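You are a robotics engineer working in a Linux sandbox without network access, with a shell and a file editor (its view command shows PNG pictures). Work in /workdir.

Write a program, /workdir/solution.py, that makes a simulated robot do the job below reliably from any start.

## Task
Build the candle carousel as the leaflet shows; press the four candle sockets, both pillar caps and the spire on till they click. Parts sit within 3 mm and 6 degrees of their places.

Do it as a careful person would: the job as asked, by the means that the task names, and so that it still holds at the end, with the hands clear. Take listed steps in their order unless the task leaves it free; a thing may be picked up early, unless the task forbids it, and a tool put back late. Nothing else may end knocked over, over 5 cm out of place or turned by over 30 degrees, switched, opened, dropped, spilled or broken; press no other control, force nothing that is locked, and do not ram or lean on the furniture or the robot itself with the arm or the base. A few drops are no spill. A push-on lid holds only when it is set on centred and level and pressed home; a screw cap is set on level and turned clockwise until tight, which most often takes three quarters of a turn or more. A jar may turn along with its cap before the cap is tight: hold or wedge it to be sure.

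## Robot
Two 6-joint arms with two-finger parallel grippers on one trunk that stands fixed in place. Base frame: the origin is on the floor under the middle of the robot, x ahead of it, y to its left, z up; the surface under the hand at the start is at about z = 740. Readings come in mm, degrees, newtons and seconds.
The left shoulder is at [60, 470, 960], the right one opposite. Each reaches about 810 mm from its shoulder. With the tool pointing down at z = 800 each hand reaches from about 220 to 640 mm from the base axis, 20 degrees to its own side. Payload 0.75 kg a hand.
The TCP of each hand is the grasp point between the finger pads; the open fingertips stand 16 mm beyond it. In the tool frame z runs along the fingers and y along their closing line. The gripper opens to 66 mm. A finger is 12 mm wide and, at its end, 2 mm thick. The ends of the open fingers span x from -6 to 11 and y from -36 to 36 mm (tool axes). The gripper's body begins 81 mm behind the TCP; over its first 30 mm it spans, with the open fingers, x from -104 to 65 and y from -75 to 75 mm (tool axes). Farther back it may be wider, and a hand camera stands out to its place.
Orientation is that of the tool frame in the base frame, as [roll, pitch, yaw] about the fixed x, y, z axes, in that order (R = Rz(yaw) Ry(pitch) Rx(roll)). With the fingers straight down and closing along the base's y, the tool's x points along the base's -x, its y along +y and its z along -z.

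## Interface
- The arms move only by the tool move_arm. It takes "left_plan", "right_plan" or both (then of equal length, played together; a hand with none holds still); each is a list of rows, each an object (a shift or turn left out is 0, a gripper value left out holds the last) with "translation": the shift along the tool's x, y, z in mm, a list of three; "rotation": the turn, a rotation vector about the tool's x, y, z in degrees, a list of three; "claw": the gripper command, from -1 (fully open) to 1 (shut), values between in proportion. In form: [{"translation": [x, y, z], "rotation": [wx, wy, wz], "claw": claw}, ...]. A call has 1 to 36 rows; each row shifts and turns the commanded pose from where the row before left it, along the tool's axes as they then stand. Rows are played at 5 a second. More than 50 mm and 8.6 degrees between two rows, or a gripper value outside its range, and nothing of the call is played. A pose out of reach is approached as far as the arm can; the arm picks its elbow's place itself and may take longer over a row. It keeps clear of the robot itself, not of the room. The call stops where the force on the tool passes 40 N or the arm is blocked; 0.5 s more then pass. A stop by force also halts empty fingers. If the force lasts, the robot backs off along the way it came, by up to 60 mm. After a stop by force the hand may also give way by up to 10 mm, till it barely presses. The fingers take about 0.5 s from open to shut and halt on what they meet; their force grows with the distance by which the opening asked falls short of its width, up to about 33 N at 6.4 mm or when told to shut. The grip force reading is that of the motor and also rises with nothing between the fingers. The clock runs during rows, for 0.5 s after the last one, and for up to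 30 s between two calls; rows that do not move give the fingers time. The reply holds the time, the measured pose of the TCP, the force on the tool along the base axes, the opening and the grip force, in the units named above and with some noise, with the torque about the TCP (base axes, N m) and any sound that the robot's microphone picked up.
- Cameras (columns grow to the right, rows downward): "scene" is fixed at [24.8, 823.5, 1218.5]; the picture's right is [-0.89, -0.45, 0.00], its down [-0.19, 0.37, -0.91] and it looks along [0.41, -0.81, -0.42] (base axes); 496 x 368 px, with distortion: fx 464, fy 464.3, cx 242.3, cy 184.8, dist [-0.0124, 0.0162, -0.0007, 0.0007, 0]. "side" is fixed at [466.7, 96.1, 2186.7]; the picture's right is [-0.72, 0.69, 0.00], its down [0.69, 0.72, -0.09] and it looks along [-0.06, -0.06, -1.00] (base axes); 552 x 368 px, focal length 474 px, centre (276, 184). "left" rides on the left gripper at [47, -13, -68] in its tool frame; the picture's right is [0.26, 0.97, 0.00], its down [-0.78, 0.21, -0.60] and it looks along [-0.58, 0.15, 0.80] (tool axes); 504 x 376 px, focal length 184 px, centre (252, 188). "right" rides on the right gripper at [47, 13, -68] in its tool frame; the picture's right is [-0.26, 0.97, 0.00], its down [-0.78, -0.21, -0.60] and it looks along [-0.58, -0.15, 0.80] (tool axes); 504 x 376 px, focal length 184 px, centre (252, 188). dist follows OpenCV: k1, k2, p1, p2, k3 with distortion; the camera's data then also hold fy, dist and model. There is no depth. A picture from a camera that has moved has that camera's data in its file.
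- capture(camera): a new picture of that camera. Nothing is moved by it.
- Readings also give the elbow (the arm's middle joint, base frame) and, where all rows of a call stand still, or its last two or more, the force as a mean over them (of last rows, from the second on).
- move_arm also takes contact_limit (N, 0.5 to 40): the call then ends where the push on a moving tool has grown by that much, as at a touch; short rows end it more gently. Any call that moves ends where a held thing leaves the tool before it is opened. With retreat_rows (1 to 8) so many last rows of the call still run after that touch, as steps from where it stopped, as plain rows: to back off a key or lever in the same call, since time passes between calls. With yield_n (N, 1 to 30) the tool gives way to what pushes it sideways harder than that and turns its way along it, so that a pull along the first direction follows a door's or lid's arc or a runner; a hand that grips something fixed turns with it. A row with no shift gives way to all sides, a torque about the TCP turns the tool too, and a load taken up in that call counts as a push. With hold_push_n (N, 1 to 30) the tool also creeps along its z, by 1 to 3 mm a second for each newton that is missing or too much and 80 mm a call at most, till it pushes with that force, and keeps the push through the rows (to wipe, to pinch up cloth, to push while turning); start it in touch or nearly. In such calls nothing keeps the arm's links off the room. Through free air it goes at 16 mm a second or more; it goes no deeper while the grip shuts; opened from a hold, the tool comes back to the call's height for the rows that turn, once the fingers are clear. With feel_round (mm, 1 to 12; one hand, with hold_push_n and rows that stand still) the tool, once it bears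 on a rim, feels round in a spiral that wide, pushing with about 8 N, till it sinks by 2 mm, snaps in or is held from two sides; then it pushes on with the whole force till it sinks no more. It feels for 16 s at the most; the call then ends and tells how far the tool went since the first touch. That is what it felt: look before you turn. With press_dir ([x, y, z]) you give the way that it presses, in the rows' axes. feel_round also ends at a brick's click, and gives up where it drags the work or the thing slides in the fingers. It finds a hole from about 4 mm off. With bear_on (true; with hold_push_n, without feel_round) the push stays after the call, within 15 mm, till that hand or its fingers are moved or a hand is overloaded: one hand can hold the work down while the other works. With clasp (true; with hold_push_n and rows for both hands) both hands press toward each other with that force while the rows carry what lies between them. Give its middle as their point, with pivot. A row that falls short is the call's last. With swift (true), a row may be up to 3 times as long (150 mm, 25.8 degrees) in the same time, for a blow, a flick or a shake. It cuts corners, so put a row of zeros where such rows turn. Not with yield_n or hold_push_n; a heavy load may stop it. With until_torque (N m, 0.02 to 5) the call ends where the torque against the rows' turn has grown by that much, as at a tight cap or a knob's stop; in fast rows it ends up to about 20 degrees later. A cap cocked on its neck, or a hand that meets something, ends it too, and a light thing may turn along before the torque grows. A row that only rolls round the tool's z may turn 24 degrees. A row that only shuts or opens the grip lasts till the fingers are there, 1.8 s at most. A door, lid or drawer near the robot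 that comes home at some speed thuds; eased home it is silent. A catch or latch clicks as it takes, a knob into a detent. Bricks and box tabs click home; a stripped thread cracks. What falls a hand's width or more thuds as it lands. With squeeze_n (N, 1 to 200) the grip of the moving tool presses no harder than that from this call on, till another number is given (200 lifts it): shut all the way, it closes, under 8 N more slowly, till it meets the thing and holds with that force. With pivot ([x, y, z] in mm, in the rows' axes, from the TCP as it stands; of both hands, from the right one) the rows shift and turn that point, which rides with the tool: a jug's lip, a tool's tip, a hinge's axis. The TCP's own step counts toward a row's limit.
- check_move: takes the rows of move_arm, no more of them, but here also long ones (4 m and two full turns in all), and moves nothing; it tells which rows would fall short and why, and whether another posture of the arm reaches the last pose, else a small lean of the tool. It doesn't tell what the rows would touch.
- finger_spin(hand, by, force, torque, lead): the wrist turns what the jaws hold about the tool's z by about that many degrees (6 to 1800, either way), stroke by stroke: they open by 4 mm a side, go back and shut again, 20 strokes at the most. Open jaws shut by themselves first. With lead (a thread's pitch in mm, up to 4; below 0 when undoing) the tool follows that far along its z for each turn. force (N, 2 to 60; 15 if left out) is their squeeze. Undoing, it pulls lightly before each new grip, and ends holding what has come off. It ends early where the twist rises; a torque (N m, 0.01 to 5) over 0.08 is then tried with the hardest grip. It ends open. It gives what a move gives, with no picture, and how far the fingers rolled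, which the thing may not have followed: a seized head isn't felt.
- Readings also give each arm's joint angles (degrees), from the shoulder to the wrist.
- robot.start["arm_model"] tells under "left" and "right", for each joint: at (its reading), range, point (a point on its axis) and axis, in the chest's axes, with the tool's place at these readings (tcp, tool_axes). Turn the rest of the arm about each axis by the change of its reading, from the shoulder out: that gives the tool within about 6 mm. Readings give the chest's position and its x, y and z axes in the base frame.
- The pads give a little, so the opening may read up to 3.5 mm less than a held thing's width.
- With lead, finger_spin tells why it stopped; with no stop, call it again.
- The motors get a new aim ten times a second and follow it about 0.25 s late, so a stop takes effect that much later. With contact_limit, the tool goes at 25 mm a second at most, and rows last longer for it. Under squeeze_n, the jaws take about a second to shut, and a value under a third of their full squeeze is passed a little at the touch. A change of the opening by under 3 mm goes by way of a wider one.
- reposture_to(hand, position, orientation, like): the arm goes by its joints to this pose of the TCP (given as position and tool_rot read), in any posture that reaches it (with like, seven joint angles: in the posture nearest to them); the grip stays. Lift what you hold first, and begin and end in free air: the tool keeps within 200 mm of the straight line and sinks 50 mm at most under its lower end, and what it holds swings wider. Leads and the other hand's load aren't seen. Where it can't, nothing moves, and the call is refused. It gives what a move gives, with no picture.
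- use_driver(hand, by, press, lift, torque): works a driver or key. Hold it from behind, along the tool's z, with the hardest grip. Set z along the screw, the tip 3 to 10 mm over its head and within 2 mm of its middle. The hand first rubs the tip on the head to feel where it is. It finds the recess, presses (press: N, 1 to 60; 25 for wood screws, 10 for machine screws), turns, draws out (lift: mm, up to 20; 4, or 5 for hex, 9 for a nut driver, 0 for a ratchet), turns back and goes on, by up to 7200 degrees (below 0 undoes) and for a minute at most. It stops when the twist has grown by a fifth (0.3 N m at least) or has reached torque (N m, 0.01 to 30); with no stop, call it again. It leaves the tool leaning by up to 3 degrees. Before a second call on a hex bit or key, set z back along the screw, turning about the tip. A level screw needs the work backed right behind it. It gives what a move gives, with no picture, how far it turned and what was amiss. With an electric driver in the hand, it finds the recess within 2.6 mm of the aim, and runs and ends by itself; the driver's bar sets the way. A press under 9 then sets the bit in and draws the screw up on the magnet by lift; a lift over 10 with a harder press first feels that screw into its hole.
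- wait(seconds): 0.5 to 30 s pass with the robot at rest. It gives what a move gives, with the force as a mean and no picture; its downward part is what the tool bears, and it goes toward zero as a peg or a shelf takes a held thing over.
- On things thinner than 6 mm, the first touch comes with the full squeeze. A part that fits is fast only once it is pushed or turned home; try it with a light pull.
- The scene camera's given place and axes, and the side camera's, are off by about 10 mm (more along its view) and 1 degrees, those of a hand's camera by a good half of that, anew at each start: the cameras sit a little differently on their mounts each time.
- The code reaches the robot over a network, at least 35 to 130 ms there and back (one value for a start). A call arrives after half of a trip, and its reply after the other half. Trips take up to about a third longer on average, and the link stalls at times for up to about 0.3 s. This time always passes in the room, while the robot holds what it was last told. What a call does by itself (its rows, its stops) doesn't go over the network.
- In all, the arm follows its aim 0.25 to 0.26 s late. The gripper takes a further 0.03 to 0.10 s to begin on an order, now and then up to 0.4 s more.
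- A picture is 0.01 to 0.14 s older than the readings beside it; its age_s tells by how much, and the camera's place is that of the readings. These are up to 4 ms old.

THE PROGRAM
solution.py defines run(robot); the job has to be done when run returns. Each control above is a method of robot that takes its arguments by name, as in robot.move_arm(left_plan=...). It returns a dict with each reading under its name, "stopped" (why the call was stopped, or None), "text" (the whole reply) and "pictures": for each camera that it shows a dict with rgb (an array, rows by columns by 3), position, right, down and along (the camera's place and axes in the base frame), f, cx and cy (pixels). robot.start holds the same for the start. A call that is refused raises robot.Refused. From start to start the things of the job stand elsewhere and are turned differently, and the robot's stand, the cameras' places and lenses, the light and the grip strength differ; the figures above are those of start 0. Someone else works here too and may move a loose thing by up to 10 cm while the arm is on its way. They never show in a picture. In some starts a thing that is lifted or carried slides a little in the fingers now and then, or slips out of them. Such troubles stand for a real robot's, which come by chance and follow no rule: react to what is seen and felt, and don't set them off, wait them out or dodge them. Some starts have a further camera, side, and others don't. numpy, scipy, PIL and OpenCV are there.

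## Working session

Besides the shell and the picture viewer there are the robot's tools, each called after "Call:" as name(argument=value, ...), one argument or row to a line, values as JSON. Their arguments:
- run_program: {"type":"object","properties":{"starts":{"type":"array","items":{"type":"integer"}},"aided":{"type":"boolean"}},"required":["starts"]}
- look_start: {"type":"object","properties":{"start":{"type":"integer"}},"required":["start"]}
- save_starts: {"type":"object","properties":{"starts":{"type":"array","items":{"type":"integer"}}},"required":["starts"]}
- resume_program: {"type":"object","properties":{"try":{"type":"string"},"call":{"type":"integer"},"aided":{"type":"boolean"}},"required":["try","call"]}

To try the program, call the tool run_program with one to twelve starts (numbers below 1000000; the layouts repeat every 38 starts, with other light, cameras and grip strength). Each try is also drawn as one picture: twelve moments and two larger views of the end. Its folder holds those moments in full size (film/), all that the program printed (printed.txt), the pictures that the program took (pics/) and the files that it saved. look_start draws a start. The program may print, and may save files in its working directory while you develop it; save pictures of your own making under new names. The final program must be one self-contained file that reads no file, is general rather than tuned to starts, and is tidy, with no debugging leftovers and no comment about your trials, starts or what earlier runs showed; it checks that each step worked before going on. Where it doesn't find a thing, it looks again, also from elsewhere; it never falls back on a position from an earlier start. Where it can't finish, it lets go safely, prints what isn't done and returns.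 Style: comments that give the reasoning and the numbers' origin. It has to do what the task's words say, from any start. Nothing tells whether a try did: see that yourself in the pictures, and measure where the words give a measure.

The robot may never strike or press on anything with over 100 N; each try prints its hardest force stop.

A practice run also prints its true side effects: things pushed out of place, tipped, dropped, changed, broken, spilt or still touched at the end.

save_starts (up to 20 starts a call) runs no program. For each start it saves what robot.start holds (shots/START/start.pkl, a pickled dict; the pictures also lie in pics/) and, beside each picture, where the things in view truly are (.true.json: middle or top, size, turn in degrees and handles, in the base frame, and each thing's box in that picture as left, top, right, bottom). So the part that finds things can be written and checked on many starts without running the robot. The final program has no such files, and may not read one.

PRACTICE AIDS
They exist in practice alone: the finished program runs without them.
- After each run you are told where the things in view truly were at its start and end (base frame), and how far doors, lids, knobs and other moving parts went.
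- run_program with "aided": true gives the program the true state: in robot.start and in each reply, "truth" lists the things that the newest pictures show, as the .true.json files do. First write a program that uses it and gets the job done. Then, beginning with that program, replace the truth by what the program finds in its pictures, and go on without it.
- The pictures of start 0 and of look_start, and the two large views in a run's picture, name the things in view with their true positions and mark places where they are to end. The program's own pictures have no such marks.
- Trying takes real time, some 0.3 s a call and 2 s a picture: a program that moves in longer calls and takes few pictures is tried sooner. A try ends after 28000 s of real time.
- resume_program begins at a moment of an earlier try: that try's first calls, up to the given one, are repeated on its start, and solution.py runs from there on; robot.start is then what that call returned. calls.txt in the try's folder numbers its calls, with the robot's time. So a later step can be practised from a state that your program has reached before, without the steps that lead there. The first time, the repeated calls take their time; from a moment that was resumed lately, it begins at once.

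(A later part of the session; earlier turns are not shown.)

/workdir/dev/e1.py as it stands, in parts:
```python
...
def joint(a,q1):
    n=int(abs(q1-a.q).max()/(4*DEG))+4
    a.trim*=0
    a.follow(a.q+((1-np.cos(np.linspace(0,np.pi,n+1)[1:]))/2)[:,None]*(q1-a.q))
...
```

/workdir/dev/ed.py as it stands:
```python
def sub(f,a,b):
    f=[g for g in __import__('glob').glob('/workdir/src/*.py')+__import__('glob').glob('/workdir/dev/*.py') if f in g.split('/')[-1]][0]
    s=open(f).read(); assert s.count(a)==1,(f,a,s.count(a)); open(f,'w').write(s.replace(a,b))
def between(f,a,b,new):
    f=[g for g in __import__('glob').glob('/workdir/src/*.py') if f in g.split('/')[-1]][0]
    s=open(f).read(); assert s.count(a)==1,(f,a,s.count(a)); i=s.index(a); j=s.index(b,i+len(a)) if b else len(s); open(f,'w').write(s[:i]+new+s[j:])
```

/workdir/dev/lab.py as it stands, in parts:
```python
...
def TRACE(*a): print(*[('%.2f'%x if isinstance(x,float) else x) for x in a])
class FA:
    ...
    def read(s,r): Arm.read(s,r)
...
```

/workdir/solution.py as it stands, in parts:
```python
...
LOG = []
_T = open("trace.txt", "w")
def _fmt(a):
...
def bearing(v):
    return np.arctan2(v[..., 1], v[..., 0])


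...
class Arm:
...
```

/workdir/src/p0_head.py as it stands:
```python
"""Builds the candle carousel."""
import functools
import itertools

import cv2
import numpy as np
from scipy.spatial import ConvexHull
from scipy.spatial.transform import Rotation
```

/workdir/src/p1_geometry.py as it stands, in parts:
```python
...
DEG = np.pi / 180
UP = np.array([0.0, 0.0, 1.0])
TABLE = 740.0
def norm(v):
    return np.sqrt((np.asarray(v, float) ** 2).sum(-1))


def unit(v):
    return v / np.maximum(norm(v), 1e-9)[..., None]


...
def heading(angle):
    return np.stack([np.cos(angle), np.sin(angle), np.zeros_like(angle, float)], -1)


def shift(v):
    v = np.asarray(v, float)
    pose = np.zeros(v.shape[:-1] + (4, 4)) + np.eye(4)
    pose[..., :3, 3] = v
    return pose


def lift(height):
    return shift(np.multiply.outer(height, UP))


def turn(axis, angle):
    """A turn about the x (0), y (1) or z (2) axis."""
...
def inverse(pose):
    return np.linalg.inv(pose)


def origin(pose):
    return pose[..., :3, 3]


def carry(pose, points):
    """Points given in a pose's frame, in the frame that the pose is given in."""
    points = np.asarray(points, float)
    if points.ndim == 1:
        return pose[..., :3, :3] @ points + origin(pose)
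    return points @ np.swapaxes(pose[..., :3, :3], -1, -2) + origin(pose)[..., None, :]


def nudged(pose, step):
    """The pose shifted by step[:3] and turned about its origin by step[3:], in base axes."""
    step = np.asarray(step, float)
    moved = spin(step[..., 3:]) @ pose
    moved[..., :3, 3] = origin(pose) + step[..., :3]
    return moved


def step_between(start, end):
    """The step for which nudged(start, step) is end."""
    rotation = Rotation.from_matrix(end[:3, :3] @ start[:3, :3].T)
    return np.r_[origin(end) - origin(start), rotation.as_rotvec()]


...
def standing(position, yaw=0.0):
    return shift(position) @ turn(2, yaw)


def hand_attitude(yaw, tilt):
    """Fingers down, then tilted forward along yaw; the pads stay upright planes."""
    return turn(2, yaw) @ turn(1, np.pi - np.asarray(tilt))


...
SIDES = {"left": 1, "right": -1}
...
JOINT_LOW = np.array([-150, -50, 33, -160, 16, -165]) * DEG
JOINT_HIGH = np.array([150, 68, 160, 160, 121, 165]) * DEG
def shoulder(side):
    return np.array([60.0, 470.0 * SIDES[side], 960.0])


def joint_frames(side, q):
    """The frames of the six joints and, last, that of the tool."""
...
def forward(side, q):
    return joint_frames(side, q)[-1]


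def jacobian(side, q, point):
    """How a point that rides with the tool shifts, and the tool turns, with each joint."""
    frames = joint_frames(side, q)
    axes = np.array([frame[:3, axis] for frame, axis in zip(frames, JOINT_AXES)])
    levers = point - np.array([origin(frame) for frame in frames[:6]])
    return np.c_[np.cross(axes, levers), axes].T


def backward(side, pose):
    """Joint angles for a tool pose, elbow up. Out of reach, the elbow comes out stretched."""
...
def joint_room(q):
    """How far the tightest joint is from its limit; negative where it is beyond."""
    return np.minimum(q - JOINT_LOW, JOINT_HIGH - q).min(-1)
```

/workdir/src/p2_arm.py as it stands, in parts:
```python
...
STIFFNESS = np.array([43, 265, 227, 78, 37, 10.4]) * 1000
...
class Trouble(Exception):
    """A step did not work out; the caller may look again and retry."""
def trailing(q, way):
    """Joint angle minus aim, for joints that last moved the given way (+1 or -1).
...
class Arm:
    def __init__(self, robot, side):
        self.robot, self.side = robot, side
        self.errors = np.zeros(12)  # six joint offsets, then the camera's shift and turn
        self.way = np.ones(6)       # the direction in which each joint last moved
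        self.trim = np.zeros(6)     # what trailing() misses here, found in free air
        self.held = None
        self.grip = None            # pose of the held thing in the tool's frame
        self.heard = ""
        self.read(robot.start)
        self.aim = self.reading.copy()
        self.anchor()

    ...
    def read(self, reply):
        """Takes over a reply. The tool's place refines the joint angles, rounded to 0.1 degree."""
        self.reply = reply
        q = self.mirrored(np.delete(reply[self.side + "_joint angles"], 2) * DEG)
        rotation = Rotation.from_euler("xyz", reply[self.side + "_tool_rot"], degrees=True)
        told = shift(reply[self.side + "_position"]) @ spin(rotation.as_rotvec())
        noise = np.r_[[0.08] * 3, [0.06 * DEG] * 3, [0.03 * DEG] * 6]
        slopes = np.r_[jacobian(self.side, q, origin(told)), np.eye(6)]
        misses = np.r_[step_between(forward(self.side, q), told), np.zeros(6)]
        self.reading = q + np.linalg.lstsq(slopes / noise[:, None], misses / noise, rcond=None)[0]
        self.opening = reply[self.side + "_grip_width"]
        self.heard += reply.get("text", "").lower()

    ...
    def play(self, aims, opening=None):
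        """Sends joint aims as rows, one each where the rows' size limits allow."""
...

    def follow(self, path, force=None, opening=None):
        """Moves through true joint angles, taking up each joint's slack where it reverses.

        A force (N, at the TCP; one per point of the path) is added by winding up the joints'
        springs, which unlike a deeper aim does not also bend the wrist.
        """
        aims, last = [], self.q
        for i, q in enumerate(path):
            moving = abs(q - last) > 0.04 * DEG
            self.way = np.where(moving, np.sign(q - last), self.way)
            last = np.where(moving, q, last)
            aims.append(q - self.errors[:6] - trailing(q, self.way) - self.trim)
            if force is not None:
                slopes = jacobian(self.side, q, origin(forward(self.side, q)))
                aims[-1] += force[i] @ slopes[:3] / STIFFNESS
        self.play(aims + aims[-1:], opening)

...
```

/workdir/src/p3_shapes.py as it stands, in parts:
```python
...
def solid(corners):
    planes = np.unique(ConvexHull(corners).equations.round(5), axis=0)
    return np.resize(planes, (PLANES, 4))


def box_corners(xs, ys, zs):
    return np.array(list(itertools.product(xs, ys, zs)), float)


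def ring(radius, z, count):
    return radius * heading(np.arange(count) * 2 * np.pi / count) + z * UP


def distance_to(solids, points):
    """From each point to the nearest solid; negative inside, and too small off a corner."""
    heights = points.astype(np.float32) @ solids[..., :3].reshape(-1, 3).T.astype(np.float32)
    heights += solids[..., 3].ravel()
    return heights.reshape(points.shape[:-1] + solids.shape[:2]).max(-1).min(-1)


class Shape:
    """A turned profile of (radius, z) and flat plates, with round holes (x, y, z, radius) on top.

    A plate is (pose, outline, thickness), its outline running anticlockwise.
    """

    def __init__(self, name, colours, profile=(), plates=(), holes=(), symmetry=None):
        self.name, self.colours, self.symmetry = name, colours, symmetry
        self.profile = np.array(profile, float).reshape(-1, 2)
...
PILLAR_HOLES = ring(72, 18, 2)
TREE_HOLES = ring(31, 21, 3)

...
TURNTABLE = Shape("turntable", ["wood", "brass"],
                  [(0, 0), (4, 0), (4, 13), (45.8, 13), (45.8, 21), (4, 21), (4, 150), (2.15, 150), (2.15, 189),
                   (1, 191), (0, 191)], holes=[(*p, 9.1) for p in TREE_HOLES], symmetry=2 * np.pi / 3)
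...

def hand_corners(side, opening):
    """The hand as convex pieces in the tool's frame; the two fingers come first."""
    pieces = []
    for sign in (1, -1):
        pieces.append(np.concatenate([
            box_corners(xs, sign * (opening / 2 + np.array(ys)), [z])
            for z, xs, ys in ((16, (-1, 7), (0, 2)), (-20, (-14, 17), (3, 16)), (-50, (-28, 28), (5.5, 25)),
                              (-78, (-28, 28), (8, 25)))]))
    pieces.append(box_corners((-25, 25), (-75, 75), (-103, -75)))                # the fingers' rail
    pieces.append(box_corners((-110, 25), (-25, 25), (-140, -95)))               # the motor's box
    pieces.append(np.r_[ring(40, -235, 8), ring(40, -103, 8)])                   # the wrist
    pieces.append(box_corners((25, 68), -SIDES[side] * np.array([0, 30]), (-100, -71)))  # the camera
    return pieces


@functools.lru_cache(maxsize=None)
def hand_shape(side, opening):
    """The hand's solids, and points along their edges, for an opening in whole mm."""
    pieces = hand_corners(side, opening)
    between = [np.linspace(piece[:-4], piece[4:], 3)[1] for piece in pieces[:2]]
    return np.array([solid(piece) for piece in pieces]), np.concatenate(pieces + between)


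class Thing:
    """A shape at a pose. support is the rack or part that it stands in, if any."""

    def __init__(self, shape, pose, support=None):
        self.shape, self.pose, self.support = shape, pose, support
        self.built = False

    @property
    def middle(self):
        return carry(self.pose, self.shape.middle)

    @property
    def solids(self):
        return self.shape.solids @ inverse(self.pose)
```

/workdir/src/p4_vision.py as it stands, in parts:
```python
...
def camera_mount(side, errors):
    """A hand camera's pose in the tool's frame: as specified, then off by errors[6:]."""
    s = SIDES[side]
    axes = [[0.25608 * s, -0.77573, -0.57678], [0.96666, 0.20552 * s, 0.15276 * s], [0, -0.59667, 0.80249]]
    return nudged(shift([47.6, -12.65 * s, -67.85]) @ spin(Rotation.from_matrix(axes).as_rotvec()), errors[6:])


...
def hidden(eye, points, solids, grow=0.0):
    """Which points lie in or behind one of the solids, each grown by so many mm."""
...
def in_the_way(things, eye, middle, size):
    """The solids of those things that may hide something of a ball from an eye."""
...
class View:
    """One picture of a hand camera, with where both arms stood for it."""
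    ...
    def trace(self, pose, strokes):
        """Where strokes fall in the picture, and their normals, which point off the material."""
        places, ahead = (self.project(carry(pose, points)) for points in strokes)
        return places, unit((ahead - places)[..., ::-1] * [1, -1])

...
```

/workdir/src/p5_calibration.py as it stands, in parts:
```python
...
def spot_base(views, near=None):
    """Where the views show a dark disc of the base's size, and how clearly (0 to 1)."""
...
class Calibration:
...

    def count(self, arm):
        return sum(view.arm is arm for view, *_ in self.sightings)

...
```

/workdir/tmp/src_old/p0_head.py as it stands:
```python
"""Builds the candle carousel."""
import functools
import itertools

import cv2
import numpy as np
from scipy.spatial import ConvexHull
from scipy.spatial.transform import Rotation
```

View /workdir/tmp/a.png

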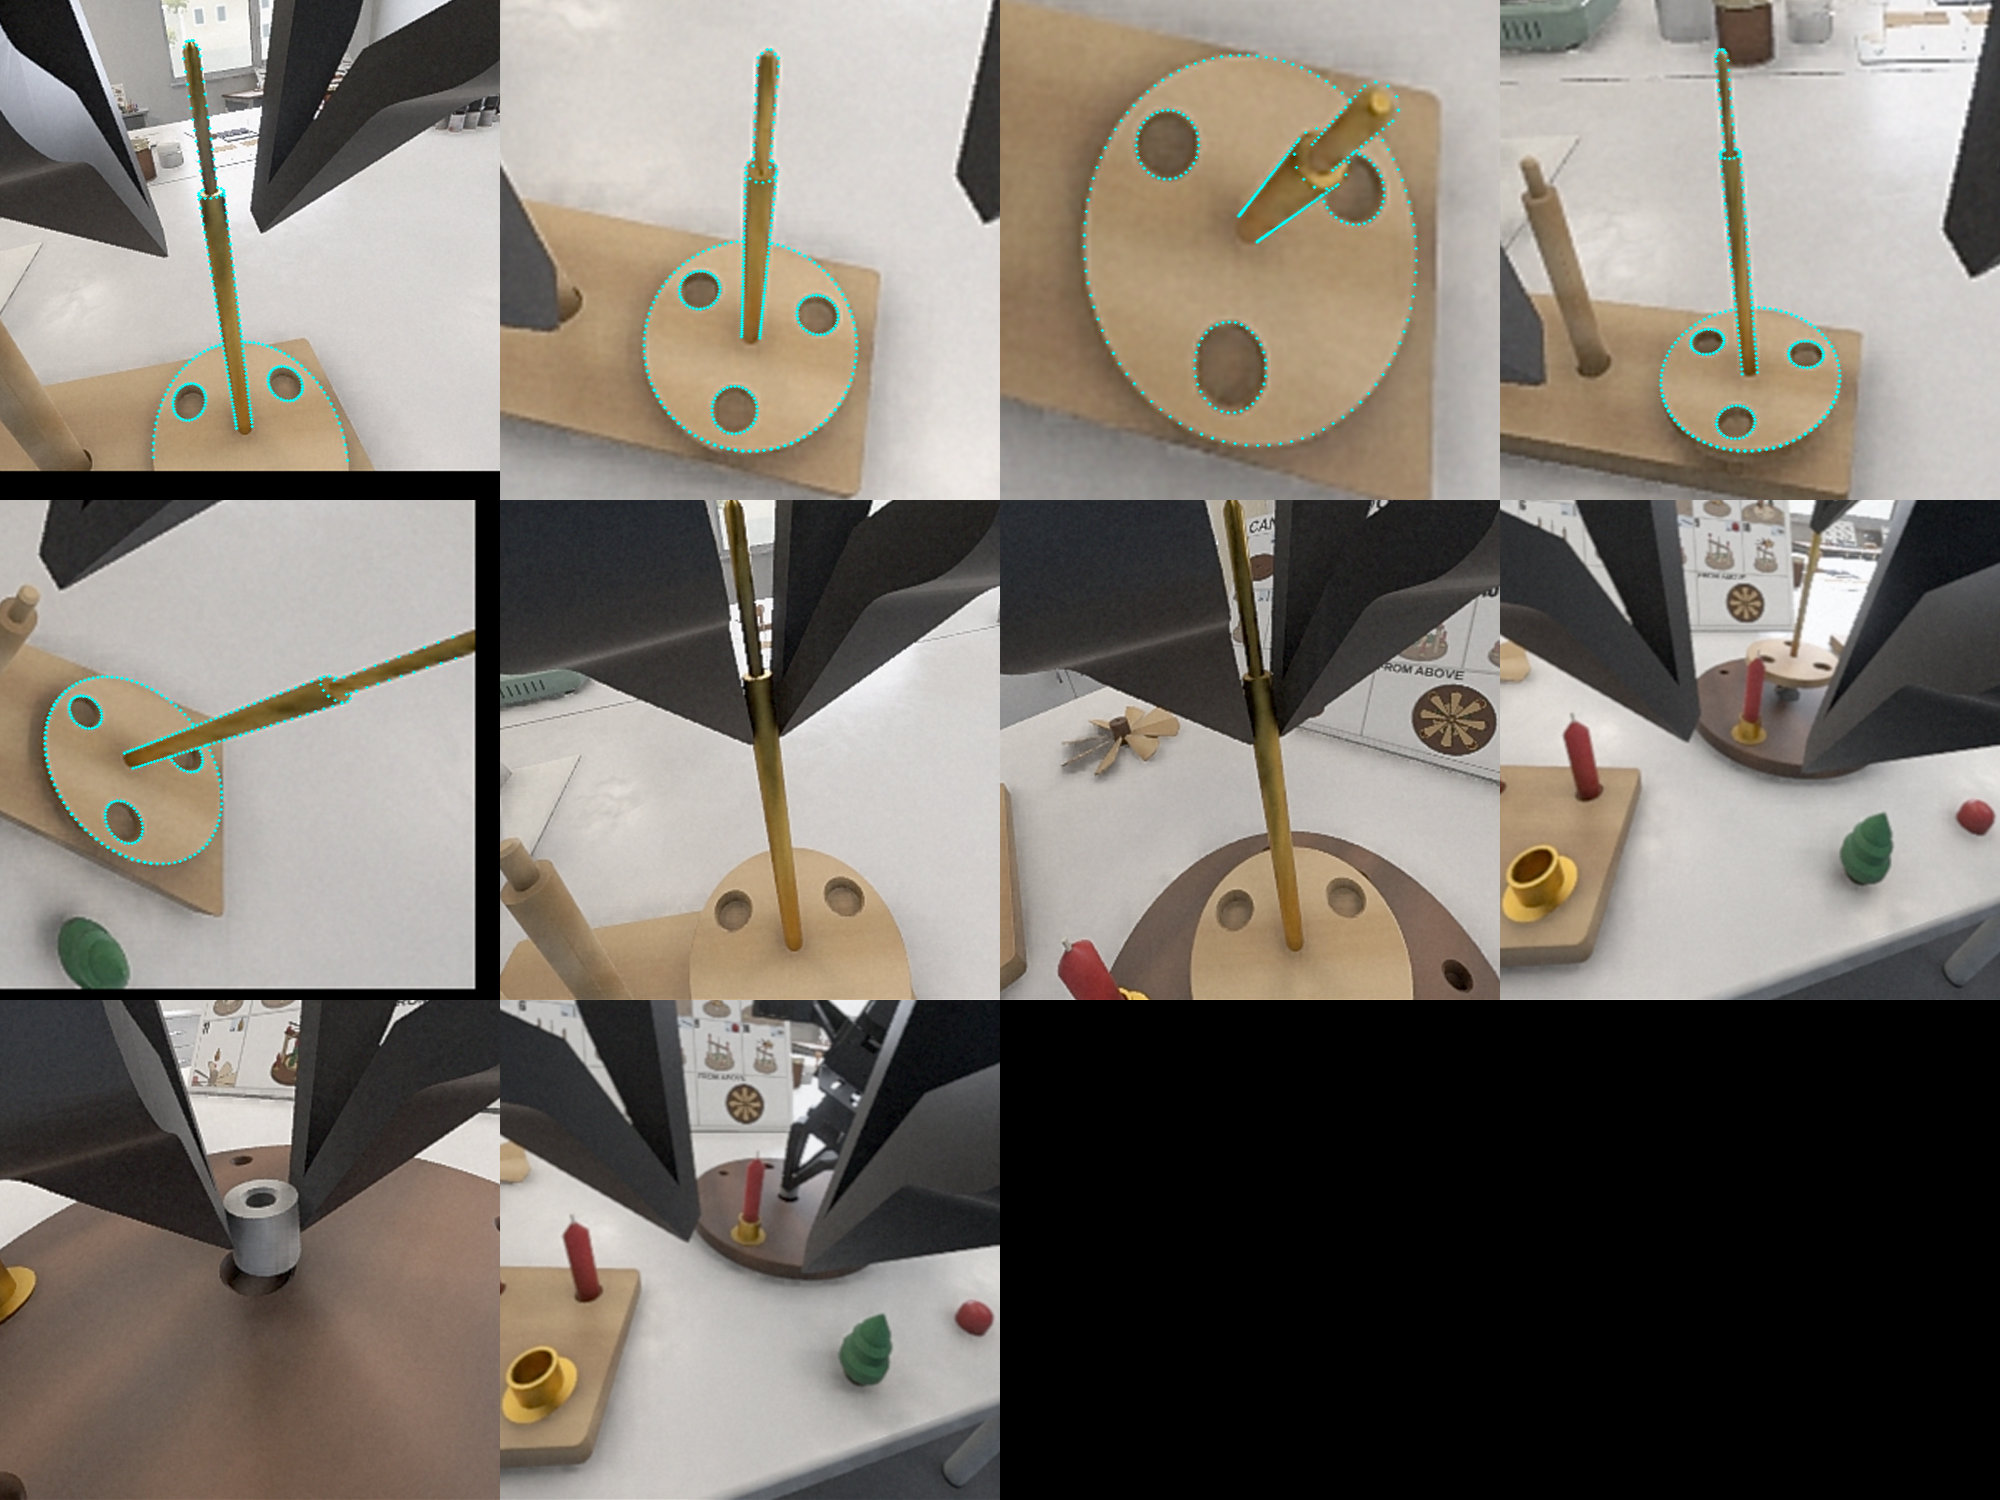

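```bash
cd /workdir && python - <<'E'
import sys; sys.path.insert(0,'dev')
from ed import *
sub('p3','ring(31, 21, 3)','ring(31.2, 21.6, 3)')
sub('p3','(45.8, 13), (45.8, 21), (4, 21)','(46, 13), (46, 21.6), (4, 21.6)')
between('p3','def hand_corners','class Thing','''@functools.lru_cache(maxsize=None)
def hand_shape(side, opening, tips=16):
    """The hand's solids in the tool's frame, the two fingers first, and points on them."""
    stations = ((tips, (-1, 7), (0, 2)), (-20, (-14, 17), (3, 16)), (-50, (-28, 28), (5.5, 25)),
                (-78, (-28, 28), (8, 25)))
    pieces = [np.concatenate([box_corners(xs, sign * (opening / 2 + np.array(ys)), [z]) for z, xs, ys in stations])
              for sign in (1, -1)]
    pieces.append(box_corners((-25, 25), np.linspace(-75, 75, 7), (-103, -75)))           # the fingers' rail
    pieces.append(box_corners(np.linspace(-110, 25, 6), (-25, 25), (-140, -95)))          # the motor's box
    pieces.append(np.concatenate([ring(40, z, 8) for z in (-235, -190, -145, -103)]))     # the wrist
    pieces.append(box_corners((25, 68), -SIDES[side] * np.array([0, 30]), (-100, -71)))   # the camera
    between = [(piece[:-4] + piece[4:]) / 2 for piece in pieces[:2]]
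    return np.array([solid(piece) for piece in pieces]), np.concatenate(pieces + between)


''')
between('p3','class Thing',None,'''class Thing:
    """A shape at a pose. support is the rack or part that it stands in, if any."""

    def __init__(self, shape, pose, support=None):
        self.shape, self.pose, self.support = shape, pose, support

    @property
    def middle(self):
        return carry(self.pose, self.shape.middle)

    @property
    def skin(self):
        return carry(self.pose, self.shape.skin)

    @property
    def solids(self):
        return self.shape.solids @ inverse(self.pose)

''')
sub('p2','''        self.heard = ""
        self.read(robot.start)''','''        self.heard = ""
        self.wound = np.zeros(6)    # the share of the aim that press() has added
        self.read(robot.start)''')
sub('p2','''reply.get("text", "").lower()''','''str(reply.get("heard") or "").lower()''')
between('p2','    def follow',None,'''    def follow(self, path, opening=None):
        """Moves through true joint angles, taking up each joint's slack where it reverses."""
        aims, last = [], self.q
        for q in path:
            moving = abs(q - last) > 0.04 * DEG
            self.way = np.where(moving, np.sign(q - last), self.way)
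            last = np.where(moving, q, last)
            aims.append(q - self.errors[:6] - trailing(q, self.way))
        self.wound = np.zeros(6)
        self.play(aims + aims[-1:], opening)
        self.trim = self.reading - self.aim - trailing(self.q, self.way)

    def line_to(self, goal, stride, start=None):
        """Joint angles along a straight line, about stride mm apart, easing in and out."""
        start = self.pose if start is None else start
        step = step_between(start, goal)
        count = int((norm(step[:3]) + 150 * norm(step[3:])) / stride) + 2
        shares = (1 - np.cos(np.linspace(0, np.pi, count + 1)[1:])) / 2
        return backward(self.side, nudged(start, shares[:, None] * step))

    def set_opening(self, width, rows=1):
        """Moves the fingers alone, spread over so many rows."""
        self.play([self.aim] * (rows + 2), np.linspace(self.opening, width, rows + 1)[1:])

    def inch(self, point, target):
        """One small pure shift that should bring a point of the tool to a target.

        A row that turns the tool lands a few tenths of a degree off, a pure shift does not.
        The shift is picked by predicting which joints it will carry out of their slack.
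        """
        want, before = target - carry(self.pose, point), self.reading
        low, high = (trailing(self.q, np.full(6, way)) + self.trim + self.aim - before for way in (1, -1))
        per_mm = inverse(jacobian(self.side, self.aim, origin(forward(self.side, self.aim))))[:, :3]
        effect = jacobian(self.side, self.q, carry(self.pose, point))[:3]
        step = want
        for span in (10, 4, 1.6, 0.6, 0.2):
            steps = step + span * box_corners(*[np.linspace(-1, 1, 11)] * 3)
            turns = steps @ per_mm.T
            misses = np.clip(0, turns + low, turns + high) @ effect.T - want
            step = steps[np.argmin(norm(misses * [1, 1, 0.5]) ** 2 + (0.06 * norm(steps - want)) ** 2)]
        shares = np.linspace(0, 1, int(norm(step) / 3) + 3)[1:, None]
        self.play(backward(self.side, shift(shares * step) @ forward(self.side, self.aim)))
        # A joint that has moved is at the end of its slack, and no joint is beyond it.
        lag, moved = self.reading - self.aim, abs(self.reading - before) > 0.06 * DEG
        self.way = np.where(moved, np.sign(self.reading - before), self.way)
        self.trim = np.where(moved, lag - trailing(self.q, self.way),
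                             np.clip(self.trim, *(lag - trailing(self.q, np.full(6, way)) for way in (-1, 1))))
        miss = target - carry(self.pose, point)
        TRACE("    inch", self.side, "want", want, "step", step, "miss", miss)
        return miss

    def settle(self, point, target, tolerance):
        """Inches till a point of the tool is over its target and about level with it."""
        miss = target - carry(self.pose, point)
        for _ in range(5):
            if norm(miss * [1, 1, 0.5]) < tolerance:
                break
            miss = self.inch(point, target)
        return miss

    def press(self, point, force):
        """Makes a point of the tool bear on what it touches with a force (N, base axes).

        Winding up each joint's spring, unlike a deeper aim, does not also bend the wrist.
        """
        wound = force @ jacobian(self.side, self.q, carry(self.pose, point))[:3] / STIFFNESS
        aims, self.wound = np.linspace(self.aim, self.aim + wound - self.wound, 4)[1:], wound
        self.play(aims)

''')
E
cat > src/p6_planning.py <<'E'

# ---------------------------------------------------------------------------
# Planning: how far a posture keeps from everything, which postures suit a job,
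# and by which way the arm gets there.
# ---------------------------------------------------------------------------
# Roughly how many mm some part of the hand travels for a radian of each joint.
JOINT_LEVERS = np.array([600, 550, 400, 150, 220, 110])
# The spindle in its rack is the tallest thing on the table.
ABOVE_EVERYTHING = TABLE + 200


def forearm_points(frames):
    elbow, wrist = origin(frames[2]), origin(frames[3])
    return np.stack([wrist + share * (elbow - wrist) for share in np.linspace(0.1, 1, 8)], -2)


def strain(q):
    """A cost for postures near a joint's limit or with the wrist rolled far round."""
    room = np.minimum(q - JOINT_LOW, JOINT_HIGH - q)
    cost = (12 * DEG / (room.clip(0) + 6 * DEG)) ** 2
    return np.where(room.min(-1) > 0, cost.sum(-1) + 0.25 * q[..., 3] ** 2 + 0.15 * q[..., 5] ** 2, np.inf)


class Space:
    """The room as one arm has to respect it, for one opening and one load.

    rival is (side, joint angles, opening) of the other arm, load is (shape, pose in the tool).
    The last 8 mm of the fingers are left out: they are meant to come close to things.
    """

    def __init__(self, side, opening, things, rival=None, load=None, floor=TABLE):
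        self.side, self.floor = side, floor
        self.solids, self.probes = hand_shape(side, int(round(opening)), 8)
        if load:
            self.solids = np.r_[self.solids, load[0].solids @ inverse(load[1])]
            self.probes = np.r_[self.probes, carry(load[1], load[0].skin[::3])]
        self.points = np.concatenate([np.zeros((0, 3))] + [thing.skin for thing in things])
        self.broad = np.concatenate([[solid(box_corners((0, 2000), (-2000, 2000), (0, floor)))]]
                                    + [thing.shape.broad @ inverse(thing.pose) for thing in things])
        if rival:
            frames = joint_frames(rival[0], rival[1])
            solids, points = hand_shape(rival[0], int(round(rival[2])))
            # The other arm counts as 12 mm bigger all round, as both arms are off a little.
            cube = box_corners(*[(-1, 1)] * 3)
            self.points = np.r_[self.points, carry(frames[-1], points + 12 * unit(points - [0, 0, -100])),
                                (forearm_points(frames)[:, None] + 35 * cube).reshape(-1, 3)]
            self.broad = np.r_[self.broad, (solids - [0, 0, 0, 12]) @ inverse(frames[-1])]

    def clearance(self, q, far=45):
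        """The least distance (mm, up to far) from anything, for each of a list of postures."""
        frames = joint_frames(self.side, q)
        low, high = self.probes.min(0) - far, self.probes.max(0) + far
        gaps = []
        for tool, forearm in zip(frames[-1], forearm_points(frames)):
            local = (self.points - origin(tool)) @ tool[:3, :3]
            local = local[((local > low) & (local < high)).all(1)]
            tall = self.points[self.points[:, 2] > forearm[:, 2].min() - far - 35]
            gaps.append(min(distance_to(self.solids, local).min(initial=far),
                            distance_to(self.broad, carry(tool, self.probes)).min(),
                            cdist(tall, forearm).min(initial=far + 35) - 35))
        return np.array(gaps)

    def best(self, poses, costs=0.0, rise=(0,), least=3, comfortable=10, judge=lambda pose: 0):
        """(cost, pose) of the best tool pose that can also be lifted by each height in rise.

        Poses are looked into in the order of their cheap costs, till none can win any more.
        """
        q = backward(self.side, lift(np.array(rise, float))[:, None] @ poses)
        costs = costs + strain(q).max(0)
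        winner = np.inf, None
        for i in np.argsort(costs):
            if costs[i] >= winner[0]:
                break
            gap = self.clearance(q[:, i]).min()
            if gap > least:
                total = costs[i] + max((comfortable / gap) ** 2 - 0.25, 0)
                total += judge(poses[i]) if total < winner[0] else 0
                winner = min(winner, (total, poses[i]), key=lambda pair: pair[0])
        return winner

    def havens(self, q):
        """Postures above and behind a given one, by which the hand may leave or reach it."""
        pose = forward(self.side, q)
        back, inward = -pose[:3, 2], -heading(q[0])
        steps = [35 * UP, 80 * UP, 150 * UP, 230 * UP, 45 * back, 110 * back, 190 * back,
                 70 * inward + 20 * UP, 60 * inward + 150 * UP, 130 * inward + 220 * UP]
        postures = backward(self.side, shift(steps) @ pose)
        return postures[(joint_room(postures) > -5 * DEG) & (origin(pose)[2] + np.array(steps)[:, 2] < 1120)]

    def route(self, start, goal):
        """Postures a few mm apart from start to goal, and the clearance of each.

        The cheapest chain of straight joint moves is taken, where nearness to things makes a
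        move dear. Moves are only looked into once they are part of the cheapest chain.
        """
        nodes = np.r_[[start, goal], self.havens(start), self.havens(goal),
                      [np.r_[q[0], np.array([-5, 75, 0, 90, 0]) * DEG] for q in (start, goal)]]
        lengths = norm((nodes[:, None] - nodes) * JOINT_LEVERS)
        costs = (lengths + 30) * (1 - np.eye(len(nodes)))
        least = min(4, self.clearance(nodes[:2]).min() - 1.5)
        checked = {}
        while True:
            previous = dijkstra(costs, indices=1, return_predecessors=True)[1]
            if previous[0] < 0:
                raise Trouble(f"the {self.side} arm has no free way")
            chain = [0]
            while chain[-1] != 1:
                chain.append(previous[chain[-1]])
            moves = list(zip(chain, chain[1:]))
            if all(move in checked for move in moves):
                return [np.concatenate(column) for column in zip(*(checked[move] for move in moves))]
            for a, b in set(moves) - set(checked):
                path = np.linspace(nodes[a], nodes[b], int(lengths[a, b] / 4) + 2)
                marks, gaps = [0], list(self.clearance(path[:1]))
                while marks[-1] < len(path) - 1 and gaps[-1] > least:
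                    marks.append(min(marks[-1] + 1 + int(max(gaps[-1], 0) / 6), len(path) - 1))
                    gaps.extend(self.clearance(path[marks[-1:]]))
                gaps = np.interp(np.arange(len(path)), marks, gaps)
                checked[a, b], checked[b, a] = (path, gaps), (path[::-1], gaps[::-1])
                dearness = np.mean(np.maximum(40 / gaps.clip(2), 1) ** 2.5) if gaps.min() > least else np.inf
                costs[a, b] = costs[b, a] = lengths[a, b] * dearness + 30


def paced(path, gaps):
    """Picks the rows of a path: short ones near things, where the arm must not cut corners."""
    run = np.r_[0, np.cumsum(norm(np.diff(path, axis=0) * JOINT_LEVERS))]
    limits = np.clip(0.9 * gaps, 6, 40)
    limits[[0, -1]] = 3
    # A stride grows or shrinks by about 6 mm a row, which keeps the soft joints from swinging.
    strides = np.sqrt((limits ** 2 + 12 * abs(run - run[:, None])).min(1))
    rows = np.r_[0, np.cumsum(np.diff(run) / strides[1:])]
    marks = np.linspace(0, rows[-1], int(rows[-1]) + 2)[1:]
    return np.array([np.interp(marks, rows, angles) for angles in path.T]).T

E
python - <<'E'
import sys; sys.path.insert(0,'/workdir/dev')
from ed import *
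sub('p0','from scipy.spatial import ConvexHull\n','from scipy.sparse.csgraph import dijkstra\nfrom scipy.spatial import ConvexHull\nfrom scipy.spatial.distance import cdist\n')
between('p3','def distance_to','class Shape','''def distance_to(solids, points):
    """From each point to the nearest solid; negative inside, and too small off a corner."""
    planes = np.swapaxes(solids, 0, 1).reshape(-1, 4).astype(np.float32)
    heights = planes @ np.r_[points.T, np.ones((1, len(points)))].astype(np.float32)
    return heights.reshape(PLANES, len(solids), -1).max(0).min(0) if len(points) else np.zeros(0)


''')
E
cat > tmp/feas.py <<'E'
import sys; sys.path.insert(0,'dev')
from lab import *
PINCH=np.array([2.5,0,8.])
GR={SOCKET:(18,[22]),CANDLE:(12.8,[50]),BUSH:(20,[21]),TREE:(20.7,[31]),PILLAR:(15.8,[85,118]),TURNTABLE:(8,[125,142]),BAR:(21.5,[11.5]),CAP:(19.7,[12]),FAN:(23.8,[27]),SPIRE:(13.8,[12])}
TILTS=np.array([0,10,20,30,40,48,56])
def opts(side,sh,pose,things,rise):
    w,hs=GR[sh]; sp=Space(side,w+14,things); out=[]
    yaws=np.arange(36)*10*DEG if sh is not BAR else np.array([0,np.pi])
    for t in TILTS:
        out.append(min(sp.best(pose@turn(2,yaws)@shift([x,0,h])@hand_attitude(0,t*DEG)@shift(-PINCH),rise=(0,rise))[0] for h in hs for x in ((-25,0) if sh is BAR else (0,))))
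    return np.array(out)
def study(x,y,yaw,show=True):
    B=standing([x,y,740],yaw*DEG); T=[Thing(BASE,B)]; TT=standing([x,y,749],np.pi)
    steps=[(SOCKET,B@shift(p-8*UP),20) for p in SOCKET_HOLES]+[(BUSH,B@lift(4),26),(TURNTABLE,TT,26)]+[(TREE,TT@shift(p-6*UP),20) for p in TREE_HOLES[::-1]]
    P=sorted([B@shift(p-14*UP) for p in PILLAR_HOLES],key=lambda p:-norm(origin(p)-shoulder('right')))
    steps+=[(PILLAR,p,26) for p in P]+[(CANDLE,p,26) for p in sorted([B@shift(p+3*UP) for p in SOCKET_HOLES],key=lambda p:-norm(origin(p)-shoulder('left')))]+[(BAR,B@lift(132),78)]+[(CAP,p@lift(138),22) for p in P]+[(FAN,TT@lift(150),52),(SPIRE,TT@lift(182),20)]
    s=''
    for sh,p,r in steps:
        o=[opts(side,sh,p,T,r) for side in SIDES]
        s+=' '+sh.name.split()[-1][:3]+':'+'/'.join('-' if np.isinf(c.min()) else '%.0f'%min(c.min(),9) for c in o)
        T.append(Thing(sh,p))
    print(x,y,'%4d'%yaw,s)
if __name__=='__main__':
  t=time.time()
  for x,y in ((350,-40),(420,-30),(470,0),(470,-50),(520,0)):
    for yaw in (90,0,45,-45): study(x,y,yaw)
  print(time.time()-t)
E
python tmp/feas.py
```

```text
350 -40   90  soc:1/1 soc:1/0 soc:1/1 soc:1/1 bus:3/2 tur:0/0 tre:1/9 tre:-/1 tre:1/1 pil:0/0 pil:1/0 can:3/1 can:1/0 can:1/2 can:0/0 bar:0/0 cap:1/1 cap:2/1 fan:0/0 spi:1/1
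350 -40    0  soc:1/1 soc:1/1 soc:1/0 soc:1/1 bus:3/2 tur:0/0 tre:1/9 tre:-/1 tre:1/1 pil:1/1 pil:0/0 can:-/0 can:2/0 can:0/2 can:0/1 bar:1/1 cap:1/1 cap:1/1 fan:0/0 spi:1/1
350 -40   45  soc:1/1 soc:1/1 soc:1/1 soc:1/1 bus:3/2 tur:0/0 tre:1/9 tre:-/1 tre:1/1 pil:0/1 pil:1/0 can:-/1 can:-/1 can:0/1 can:0/1 bar:2/0 cap:1/1 cap:1/1 fan:0/0 spi:1/1
350 -40  -45  soc:1/1 soc:1/1 soc:1/1 soc:1/1 bus:3/2 tur:0/0 tre:1/9 tre:-/1 tre:1/1 pil:0/0 pil:2/0 can:2/0 can:1/1 can:1/0 can:1/4 bar:0/1 cap:1/1 cap:2/1 fan:0/0 spi:1/1
420 -30   90  soc:1/1 soc:1/1 soc:2/1 soc:1/1 bus:4/3 tur:0/0 tre:1/- tre:-/1 tre:1/1 pil:0/1 pil:1/0 can:-/1 can:1/0 can:1/8 can:0/1 bar:1/0 cap:1/1 cap:2/1 fan:0/0 spi:1/1
420 -30    0  soc:1/1 soc:1/1 soc:1/1 soc:2/1 bus:4/3 tur:0/0 tre:1/- tre:-/1 tre:1/1 pil:1/1 pil:0/0 can:-/0 can:3/0 can:1/9 can:0/1 bar:1/1 cap:1/1 cap:1/1 fan:0/0 spi:1/1
420 -30   45  soc:1/1 soc:1/1 soc:2/1 soc:1/1 bus:4/3 tur:0/0 tre:1/- tre:-/1 tre:1/1 pil:0/2 pil:1/0 can:-/1 can:-/1 can:0/1 can:0/1 bar:-/0 cap:1/2 cap:1/1 fan:0/0 spi:1/1
420 -30  -45  soc:1/1 soc:1/1 soc:1/1 soc:2/1 bus:4/3 tur:0/0 tre:1/- tre:-/1 tre:1/1 pil:0/0 pil:8/0 can:2/0 can:1/6 can:1/0 can:1/- bar:0/3 cap:1/1 cap:3/1 fan:0/0 spi:1/1
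470 0   90  soc:1/1 soc:1/1 soc:2/1 soc:1/2 bus:4/4 tur:0/0 tre:1/- tre:-/1 tre:1/1 pil:0/1 pil:1/0 can:-/2 can:1/0 can:2/- can:0/1 bar:1/1 cap:1/2 cap:2/1 fan:0/0 spi:1/1
470 0    0  soc:1/2 soc:1/1 soc:1/1 soc:2/1 bus:4/4 tur:0/0 tre:1/- tre:-/1 tre:1/1 pil:1/1 pil:0/0 can:-/1 can:2/0 can:1/- can:0/2 bar:1/1 cap:2/2 cap:1/1 fan:0/0 spi:1/1
470 0   45  soc:1/2 soc:1/1 soc:2/1 soc:2/2 bus:4/4 tur:0/0 tre:1/- tre:-/1 tre:1/1 pil:0/9 pil:0/0 can:-/1 can:-/2 can:0/1 can:0/2 bar:-/0 cap:1/- cap:1/1 fan:0/0 spi:1/1
470 0  -45  soc:2/2 soc:1/2 soc:1/1 soc:2/1 bus:4/4 tur:0/0 tre:1/- tre:-/1 tre:1/1 pil:0/0 pil:9/0 can:2/0 can:2/- can:1/0 can:1/- bar:0/- cap:1/1 cap:-/1 fan:0/0 spi:1/1
470 -50   90  soc:1/1 soc:2/1 soc:-/1 soc:1/2 bus:5/3 tur:1/0 tre:1/- tre:-/1 tre:1/1 pil:0/1 pil:2/0 can:-/1 can:1/0 can:2/- can:1/1 bar:1/1 cap:1/1 cap:3/1 fan:1/0 spi:2/1
470 -50    0  soc:1/2 soc:1/1 soc:2/1 soc:-/1 bus:5/3 tur:1/0 tre:1/- tre:-/1 tre:1/1 pil:1/1 pil:0/0 can:-/0 can:4/0 can:1/- can:0/1 bar:1/1 cap:2/1 cap:1/1 fan:1/0 spi:2/1
470 -50   45  soc:1/1 soc:1/1 soc:9/1 soc:4/1 bus:5/3 tur:1/0 tre:1/- tre:-/1 tre:1/1 pil:1/4 pil:1/0 can:-/1 can:-/1 can:0/1 can:0/1 bar:-/0 cap:1/2 cap:2/1 fan:1/0 spi:2/1
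470 -50  -45  soc:4/1 soc:1/1 soc:1/1 soc:9/1 bus:5/3 tur:1/0 tre:1/- tre:-/1 tre:1/1 pil:0/0 pil:-/0 can:6/0 can:2/- can:1/0 can:1/- bar:0/- cap:1/1 cap:-/1 fan:1/0 spi:2/1
520 0   90  soc:1/1 soc:1/1 soc:-/2 soc:1/- bus:5/5 tur:1/1 tre:1/- tre:-/1 tre:1/1 pil:0/1 pil:1/0 can:-/2 can:1/1 can:2/- can:1/1 bar:1/1 cap:1/2 cap:2/1 fan:1/1 spi:1/1
520 0    0  soc:1/- soc:1/2 soc:2/1 soc:-/1 bus:5/5 tur:1/1 tre:1/- tre:-/1 tre:1/1 pil:1/1 pil:0/0 can:-/1 can:3/0 can:1/- can:0/3 bar:1/1 cap:2/2 cap:1/1 fan:1/1 spi:1/1
520 0   45  soc:1/4 soc:1/1 soc:4/1 soc:4/4 bus:5/5 tur:1/1 tre:1/- tre:-/1 tre:1/1 pil:1/- pil:1/0 can:-/1 can:-/4 can:0/1 can:0/3 bar:-/0 cap:1/- cap:1/1 fan:1/1 spi:1/1
520 0  -45  soc:4/4 soc:1/4 soc:1/1 soc:4/1 bus:5/5 tur:1/1 tre:1/- tre:-/1 tre:1/1 pil:0/1 pil:-/1 can:3/0 can:3/- can:1/0 can:1/- bar:0/- cap:1/1 cap:-/1 fan:1/1 spi:1/1
14.127274751663208
```

```bash
cd /workdir && df -h . | tail -1 && du -sh runs && cat > src/p7_bench.py <<'E'

# ---------------------------------------------------------------------------
# The bench: both arms, the things known so far, and looking at them.
# ---------------------------------------------------------------------------
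# Survey poses as (reach, bearing toward the middle, hand's yaw off that bearing, tilt).
# Together they show each spot within the arms' reach at least twice. The first is the rest.
SURVEY = [(320, 0, 0, -8), (470, -5, 25, 0), (540, 15, -25, 15), (570, 35, 0, 20), (480, 57, -35, 0),
          (400, 32, 30, -5)]
SURVEY_HEIGHT = ABOVE_EVERYTHING + 60


def survey_pose(side, reach, inward, yaw, tilt):
    sign = -SIDES[side] * DEG
    place = shoulder(side) + reach * heading(sign * inward)
    return shift([*place[:2], SURVEY_HEIGHT]) @ hand_attitude(sign * (inward + yaw), tilt * DEG)


class Bench:
    def __init__(self, robot):
        self.robot = robot
        self.arms = [Arm(robot, side) for side in SIDES]
        self.things = []
        self.floor = ABOVE_EVERYTHING  # hands stay above this; it drops once the things are known
        self.random = np.random.default_rng(0)
        self.base = self.calibration = None

    def other(self, arm):
        return self.arms[1 - self.arms.index(arm)]

    def space(self, arm, rival_pose=None):
        """The room for an arm as it is now, or with the other hand at a pose still to come."""
        other = self.other(arm)
        q = other.q if rival_pose is None else backward(other.side, rival_pose)
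        things = [thing for thing in self.things if thing not in (arm.held, other.held)]
        if other.held:
            things.append(Thing(other.held.shape, forward(other.side, q) @ other.grip))
        return Space(arm.side, arm.opening, things, (other.side, q, other.opening),
                     arm.held and (arm.held.shape, arm.grip), self.floor)

    def travel(self, arm, pose):
        path, gaps = self.space(arm).route(arm.q, backward(arm.side, pose))
        arm.follow(paced(path, gaps))
        TRACE("  travel", arm.side, origin(pose), "gap", gaps.min(), "miss", step_between(arm.pose, pose) * [1, 1, 1, 57, 57, 57], "t", arm.reply["clock"])

    def rest(self, arm):
        self.travel(arm, survey_pose(arm.side, *SURVEY[0]))

    def picture(self, arm):
        reply = self.robot.capture(camera=arm.side)
        SNAP(self, arm, reply)
        return View(arm, reply["pictures"][arm.side], self.arms)

    def viewpoint(self, arm, points, distance, wish, rival_pose=None, spare=0.0):
        """A free tool pose from which the camera has the points in sight, or None.

        wish(eyes, postures) adds to the candidates' costs. What lies within spare mm before
        a point does not count as hiding it.
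        """
        target, mount, other = points.mean(0), origin(camera_mount(arm.side, arm.errors)), self.other(arm)
        yaw, tilt, roll, ahead, aside = self.random.uniform(
            [-80, -15, -25, 0, -25], [80, 70, 25, 36, 25], (4000, 5)).T * DEG
        ranges = self.random.uniform(0.9, 2.2, 4000)
        attitudes = hand_attitude(bearing(target - shoulder(arm.side)) + yaw, tilt) @ turn(0, roll)
        eyes = target - distance * ranges[:, None] * (attitudes @ turn(1, -ahead) @ turn(0, aside))[:, :3, 2]
        poses = shift(eyes) @ attitudes @ shift(-mount)
        rival = other.pose if rival_pose is None else rival_pose
        things = [Thing(thing.shape, rival @ other.grip) if thing is other.held else thing for thing in self.things]

        def blindness(pose):
            eye = carry(pose, mount)
            hands = np.r_[hand_shape(arm.side, int(round(arm.opening)))[0][:2] @ inverse(pose),
                          hand_shape(other.side, int(round(other.opening)))[0] @ inverse(rival)]
            spared = points + spare * unit(eye - points)
            blockers = in_the_way(things, eye, target, norm(points - target).max())
            return 8 * (hidden(eye, spared, hands, 3) | hidden(eye, spared, blockers)).mean()

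        costs = 3 * (ranges - 1) ** 2 + wish(eyes, backward(arm.side, poses))
        cost, pose = self.space(arm, rival_pose).best(poses, costs, least=15, comfortable=20, judge=blindness)
        return pose

    def survey(self, arm):
        self.rest(self.other(arm))
        views = []
        for entry in SURVEY:
            self.travel(arm, survey_pose(arm.side, *entry))
            views.append(self.picture(arm))
        return views

    def calibrate(self, arm, count, distance):
        """Looks at the base from postures unlike the earlier ones till count sightings are sound."""
        def sameness(eyes, postures):
            earlier = [view.reading for view in views + self.calibration.views(arm)] + [arm.reading]
            return -6 * cdist(postures[:, 1:], np.array(earlier)[:, 1:]).min(1).clip(0, 1.3)

        views = []
        self.rest(self.other(arm))
        while len(self.calibration.views(arm)) < count and len(views) < 2 * count:
            pose = self.viewpoint(arm, carry(self.base.pose, ring(85, 20, 12)), distance, sameness)
            if pose is None:
                break
            self.travel(arm, pose)
            views.append(self.picture(arm))
            self.calibration.add(views[-1], self.things)
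        return views

E
python - <<'E'
import sys; sys.path.insert(0,'/workdir/dev')
from ed import *
sub('p5','''    def count(self, arm):
        return sum(view.arm is arm for view, *_ in self.sightings)''','''    def views(self, arm):
        return [view for view, *_ in self.sightings if view.arm is arm]''')
E
cat > dev/trace.py <<'E'
import pickle, time, traceback
_T = open("trace.txt", "w"); _L = open("log.pkl", "wb"); _N = [0]; _TRUTH = [[]]
def _fmt(a):
    if isinstance(a, np.ndarray): return "[" + " ".join("%.1f" % x for x in a.ravel()) + "]"
    if isinstance(a, (float, np.floating)): return "%.2f" % a
    return str(a)
def TRACE(*a):
    _T.write(" ".join(_fmt(x) for x in a) + "\n"); _T.flush()
def SNAP(b, arm, reply):
    p = reply["pictures"][arm.side]; _TRUTH[0] = reply.get("truth") or []
    TRACE("  #%d" % _N[0], arm.side); _N[0] += 1
    pickle.dump(dict(h=arm.side, cam={k: p[k] for k in ("f", "cx", "cy")}, reading={a.side: a.reading for a in b.arms},
        w={a.side: a.opening for a in b.arms}, errors={a.side: a.errors for a in b.arms}, truth=reply.get("truth"),
        grip={a.side: a.held and (b.things.index(a.held), a.grip) for a in b.arms}, t=max(a.reply["clock"] for a in b.arms),
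        things=[(t.shape.name, t.pose) for t in b.things]), _L); _L.flush()

E
cat > dev/e3.py <<'E'
def run(robot):
    b = Bench(robot)
    try:
        for a in b.arms: b.rest(a)
        views = [v for a in b.arms for v in b.survey(a)]
        p, m = spot_base(views); TRACE("base", p, m)
        b.base = Thing(BASE, standing(p)); b.calibration = Calibration(b.arms, b.base)
        for v in views: b.calibration.add(v)
        for a in b.arms[::-1]: b.calibrate(a, 8, 300)
        print(_fmt(origin(b.base.pose)), _N[0], _fmt(b.calibration.residuals.max()))
    except Exception: print(traceback.format_exc()[-600:])
E
cat > dev/mk.sh <<'E'
#!/bin/bash
cd /workdir; cat src/p0_head.py dev/trace.py $(ls src/p*.py | grep -v p0_) "$@" > solution.py; python -m py_compile solution.py
E
chmod +x dev/mk.sh; dev/mk.sh dev/e3.py
cat > tmp/t.py <<'E'
import sys; sys.path.insert(0,'dev')
from lab import *
for i in range(38):
    s=pickle.load(open(f'shots/{i}/start.pkl','rb'))
    b=Bench.__new__(Bench); b.arms=[FA(x) for x in SIDES]; b.things=[]; b.floor=ABOVE_EVERYTHING; b.random=np.random.default_rng(0)
    for a in b.arms: a.read(s)
    out=[i,[origin(a.pose).round() for a in b.arms],[int(joint_room(a.q)/DEG) for a in b.arms]]
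    for a in b.arms:
        g=backward(a.side,survey_pose(a.side,*SURVEY[0]))
        try: p,gp=b.space(a).route(a.q,g); out+=['%.0f %.0f %d'%(gp[0],gp.min(),len(paced(p,gp)))]
        except Trouble as e: out+=[e]
        a.reading=g
    if i%6==0 or min(out[2])<10 or any(not isinstance(o,str) or float(o.split()[1])<25 for o in out[3:]): print(*out)
for e in SURVEY: print(backward('left',survey_pose('left',*e))/DEG)
for xy in ((612,89),(566,-95),(400,0)):
  for a in b.arms:
    t=time.time(); P=b.viewpoint(a,carry(standing([*xy,740]),ring(85,20,12)),300,lambda e,q:0); print(origin(P),backward(a.side,P)/DEG,time.time()-t)
E
python tmp/t.py
```

```text
/dev/vda        252G  2.5G   79G   4% /
988M	runs
0 [array([ 343.,   84., 1010.]), array([ 351., -225., 1007.])] [29, 39] 45 45 24 45 45 17
6 [array([381., 170., 985.]), array([343., -79., 993.])] [38, 31] 37 37 19 45 45 24
11 [array([390., 146., 953.]), array([ 337., -103., 1003.])] [41, 33] 5 5 22 45 45 23
12 [array([ 278.,   76., 1072.]), array([ 411., -301., 1035.])] [20, 33] 45 45 25 45 45 14
18 [array([ 327.,  131., 1019.]), array([ 331., -121., 1017.])] [32, 32] 45 45 22 45 45 22
23 [array([ 276.,   84., 1058.]), array([ 385., -160.,  954.])] [24, 43] 45 45 25 5 5 21
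24 [array([ 332.,  120., 1001.]), array([ 395., -263., 1024.])] [35, 34] 45 45 22 45 45 16
26 [array([350.,  36., 957.]), array([ 373., -248., 1005.])] [22, 39] 8 8 30 45 45 16
29 [array([ 287.,   25., 1059.]), array([ 418., -377., 1031.])] [8, 35] 45 45 28 45 45 11
30 [array([ 363.,  206., 1052.]), array([ 342.,  -84., 1030.])] [29, 25] 45 45 18 45 45 24
36 [array([ 319.,  152., 1030.]), array([ 342.,  -87., 1035.])] [32, 25] 45 45 21 45 45 24
[  0.    -0.96 103.12   0.    85.84   0.  ]
[ 5.   22.62 70.12 -0.   87.26 25.  ]
[-17.54  28.06  62.67   7.08  76.01 -28.45]
[-35.    30.03  60.4    0.    69.57  -0.  ]
[-57.    24.85  66.59   0.    88.57 -35.  ]
[-33.2   11.52  86.74   2.41  86.12  28.54]
[ 499.04  163.33 1011.9 ] [-34.76  20.66  73.67  -0.53  63.66   9.69] 0.011318206787109375
[ 525.97 -104.79  995.7 ] [ 41.59  28.03  67.99 -12.86  54.39  16.21] 0.011935949325561523
[452.14  29.84 995.73] [-46.72  21.    84.12  -8.86  31.87  23.19] 0.017914772033691406
[ 494.5  -175.6   996.09] [31.12 19.36 78.83  9.05 60.91 -8.4 ] 0.00829625129699707
[363.53 109.87 989.44] [-47.69  12.94  88.09  -5.73  64.24   7.02] 0.011013031005859375
[318.29 -27.22 999.8 ] [61.31 22.91 70.61 -4.18 74.54 -9.72] 0.010847806930541992
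```

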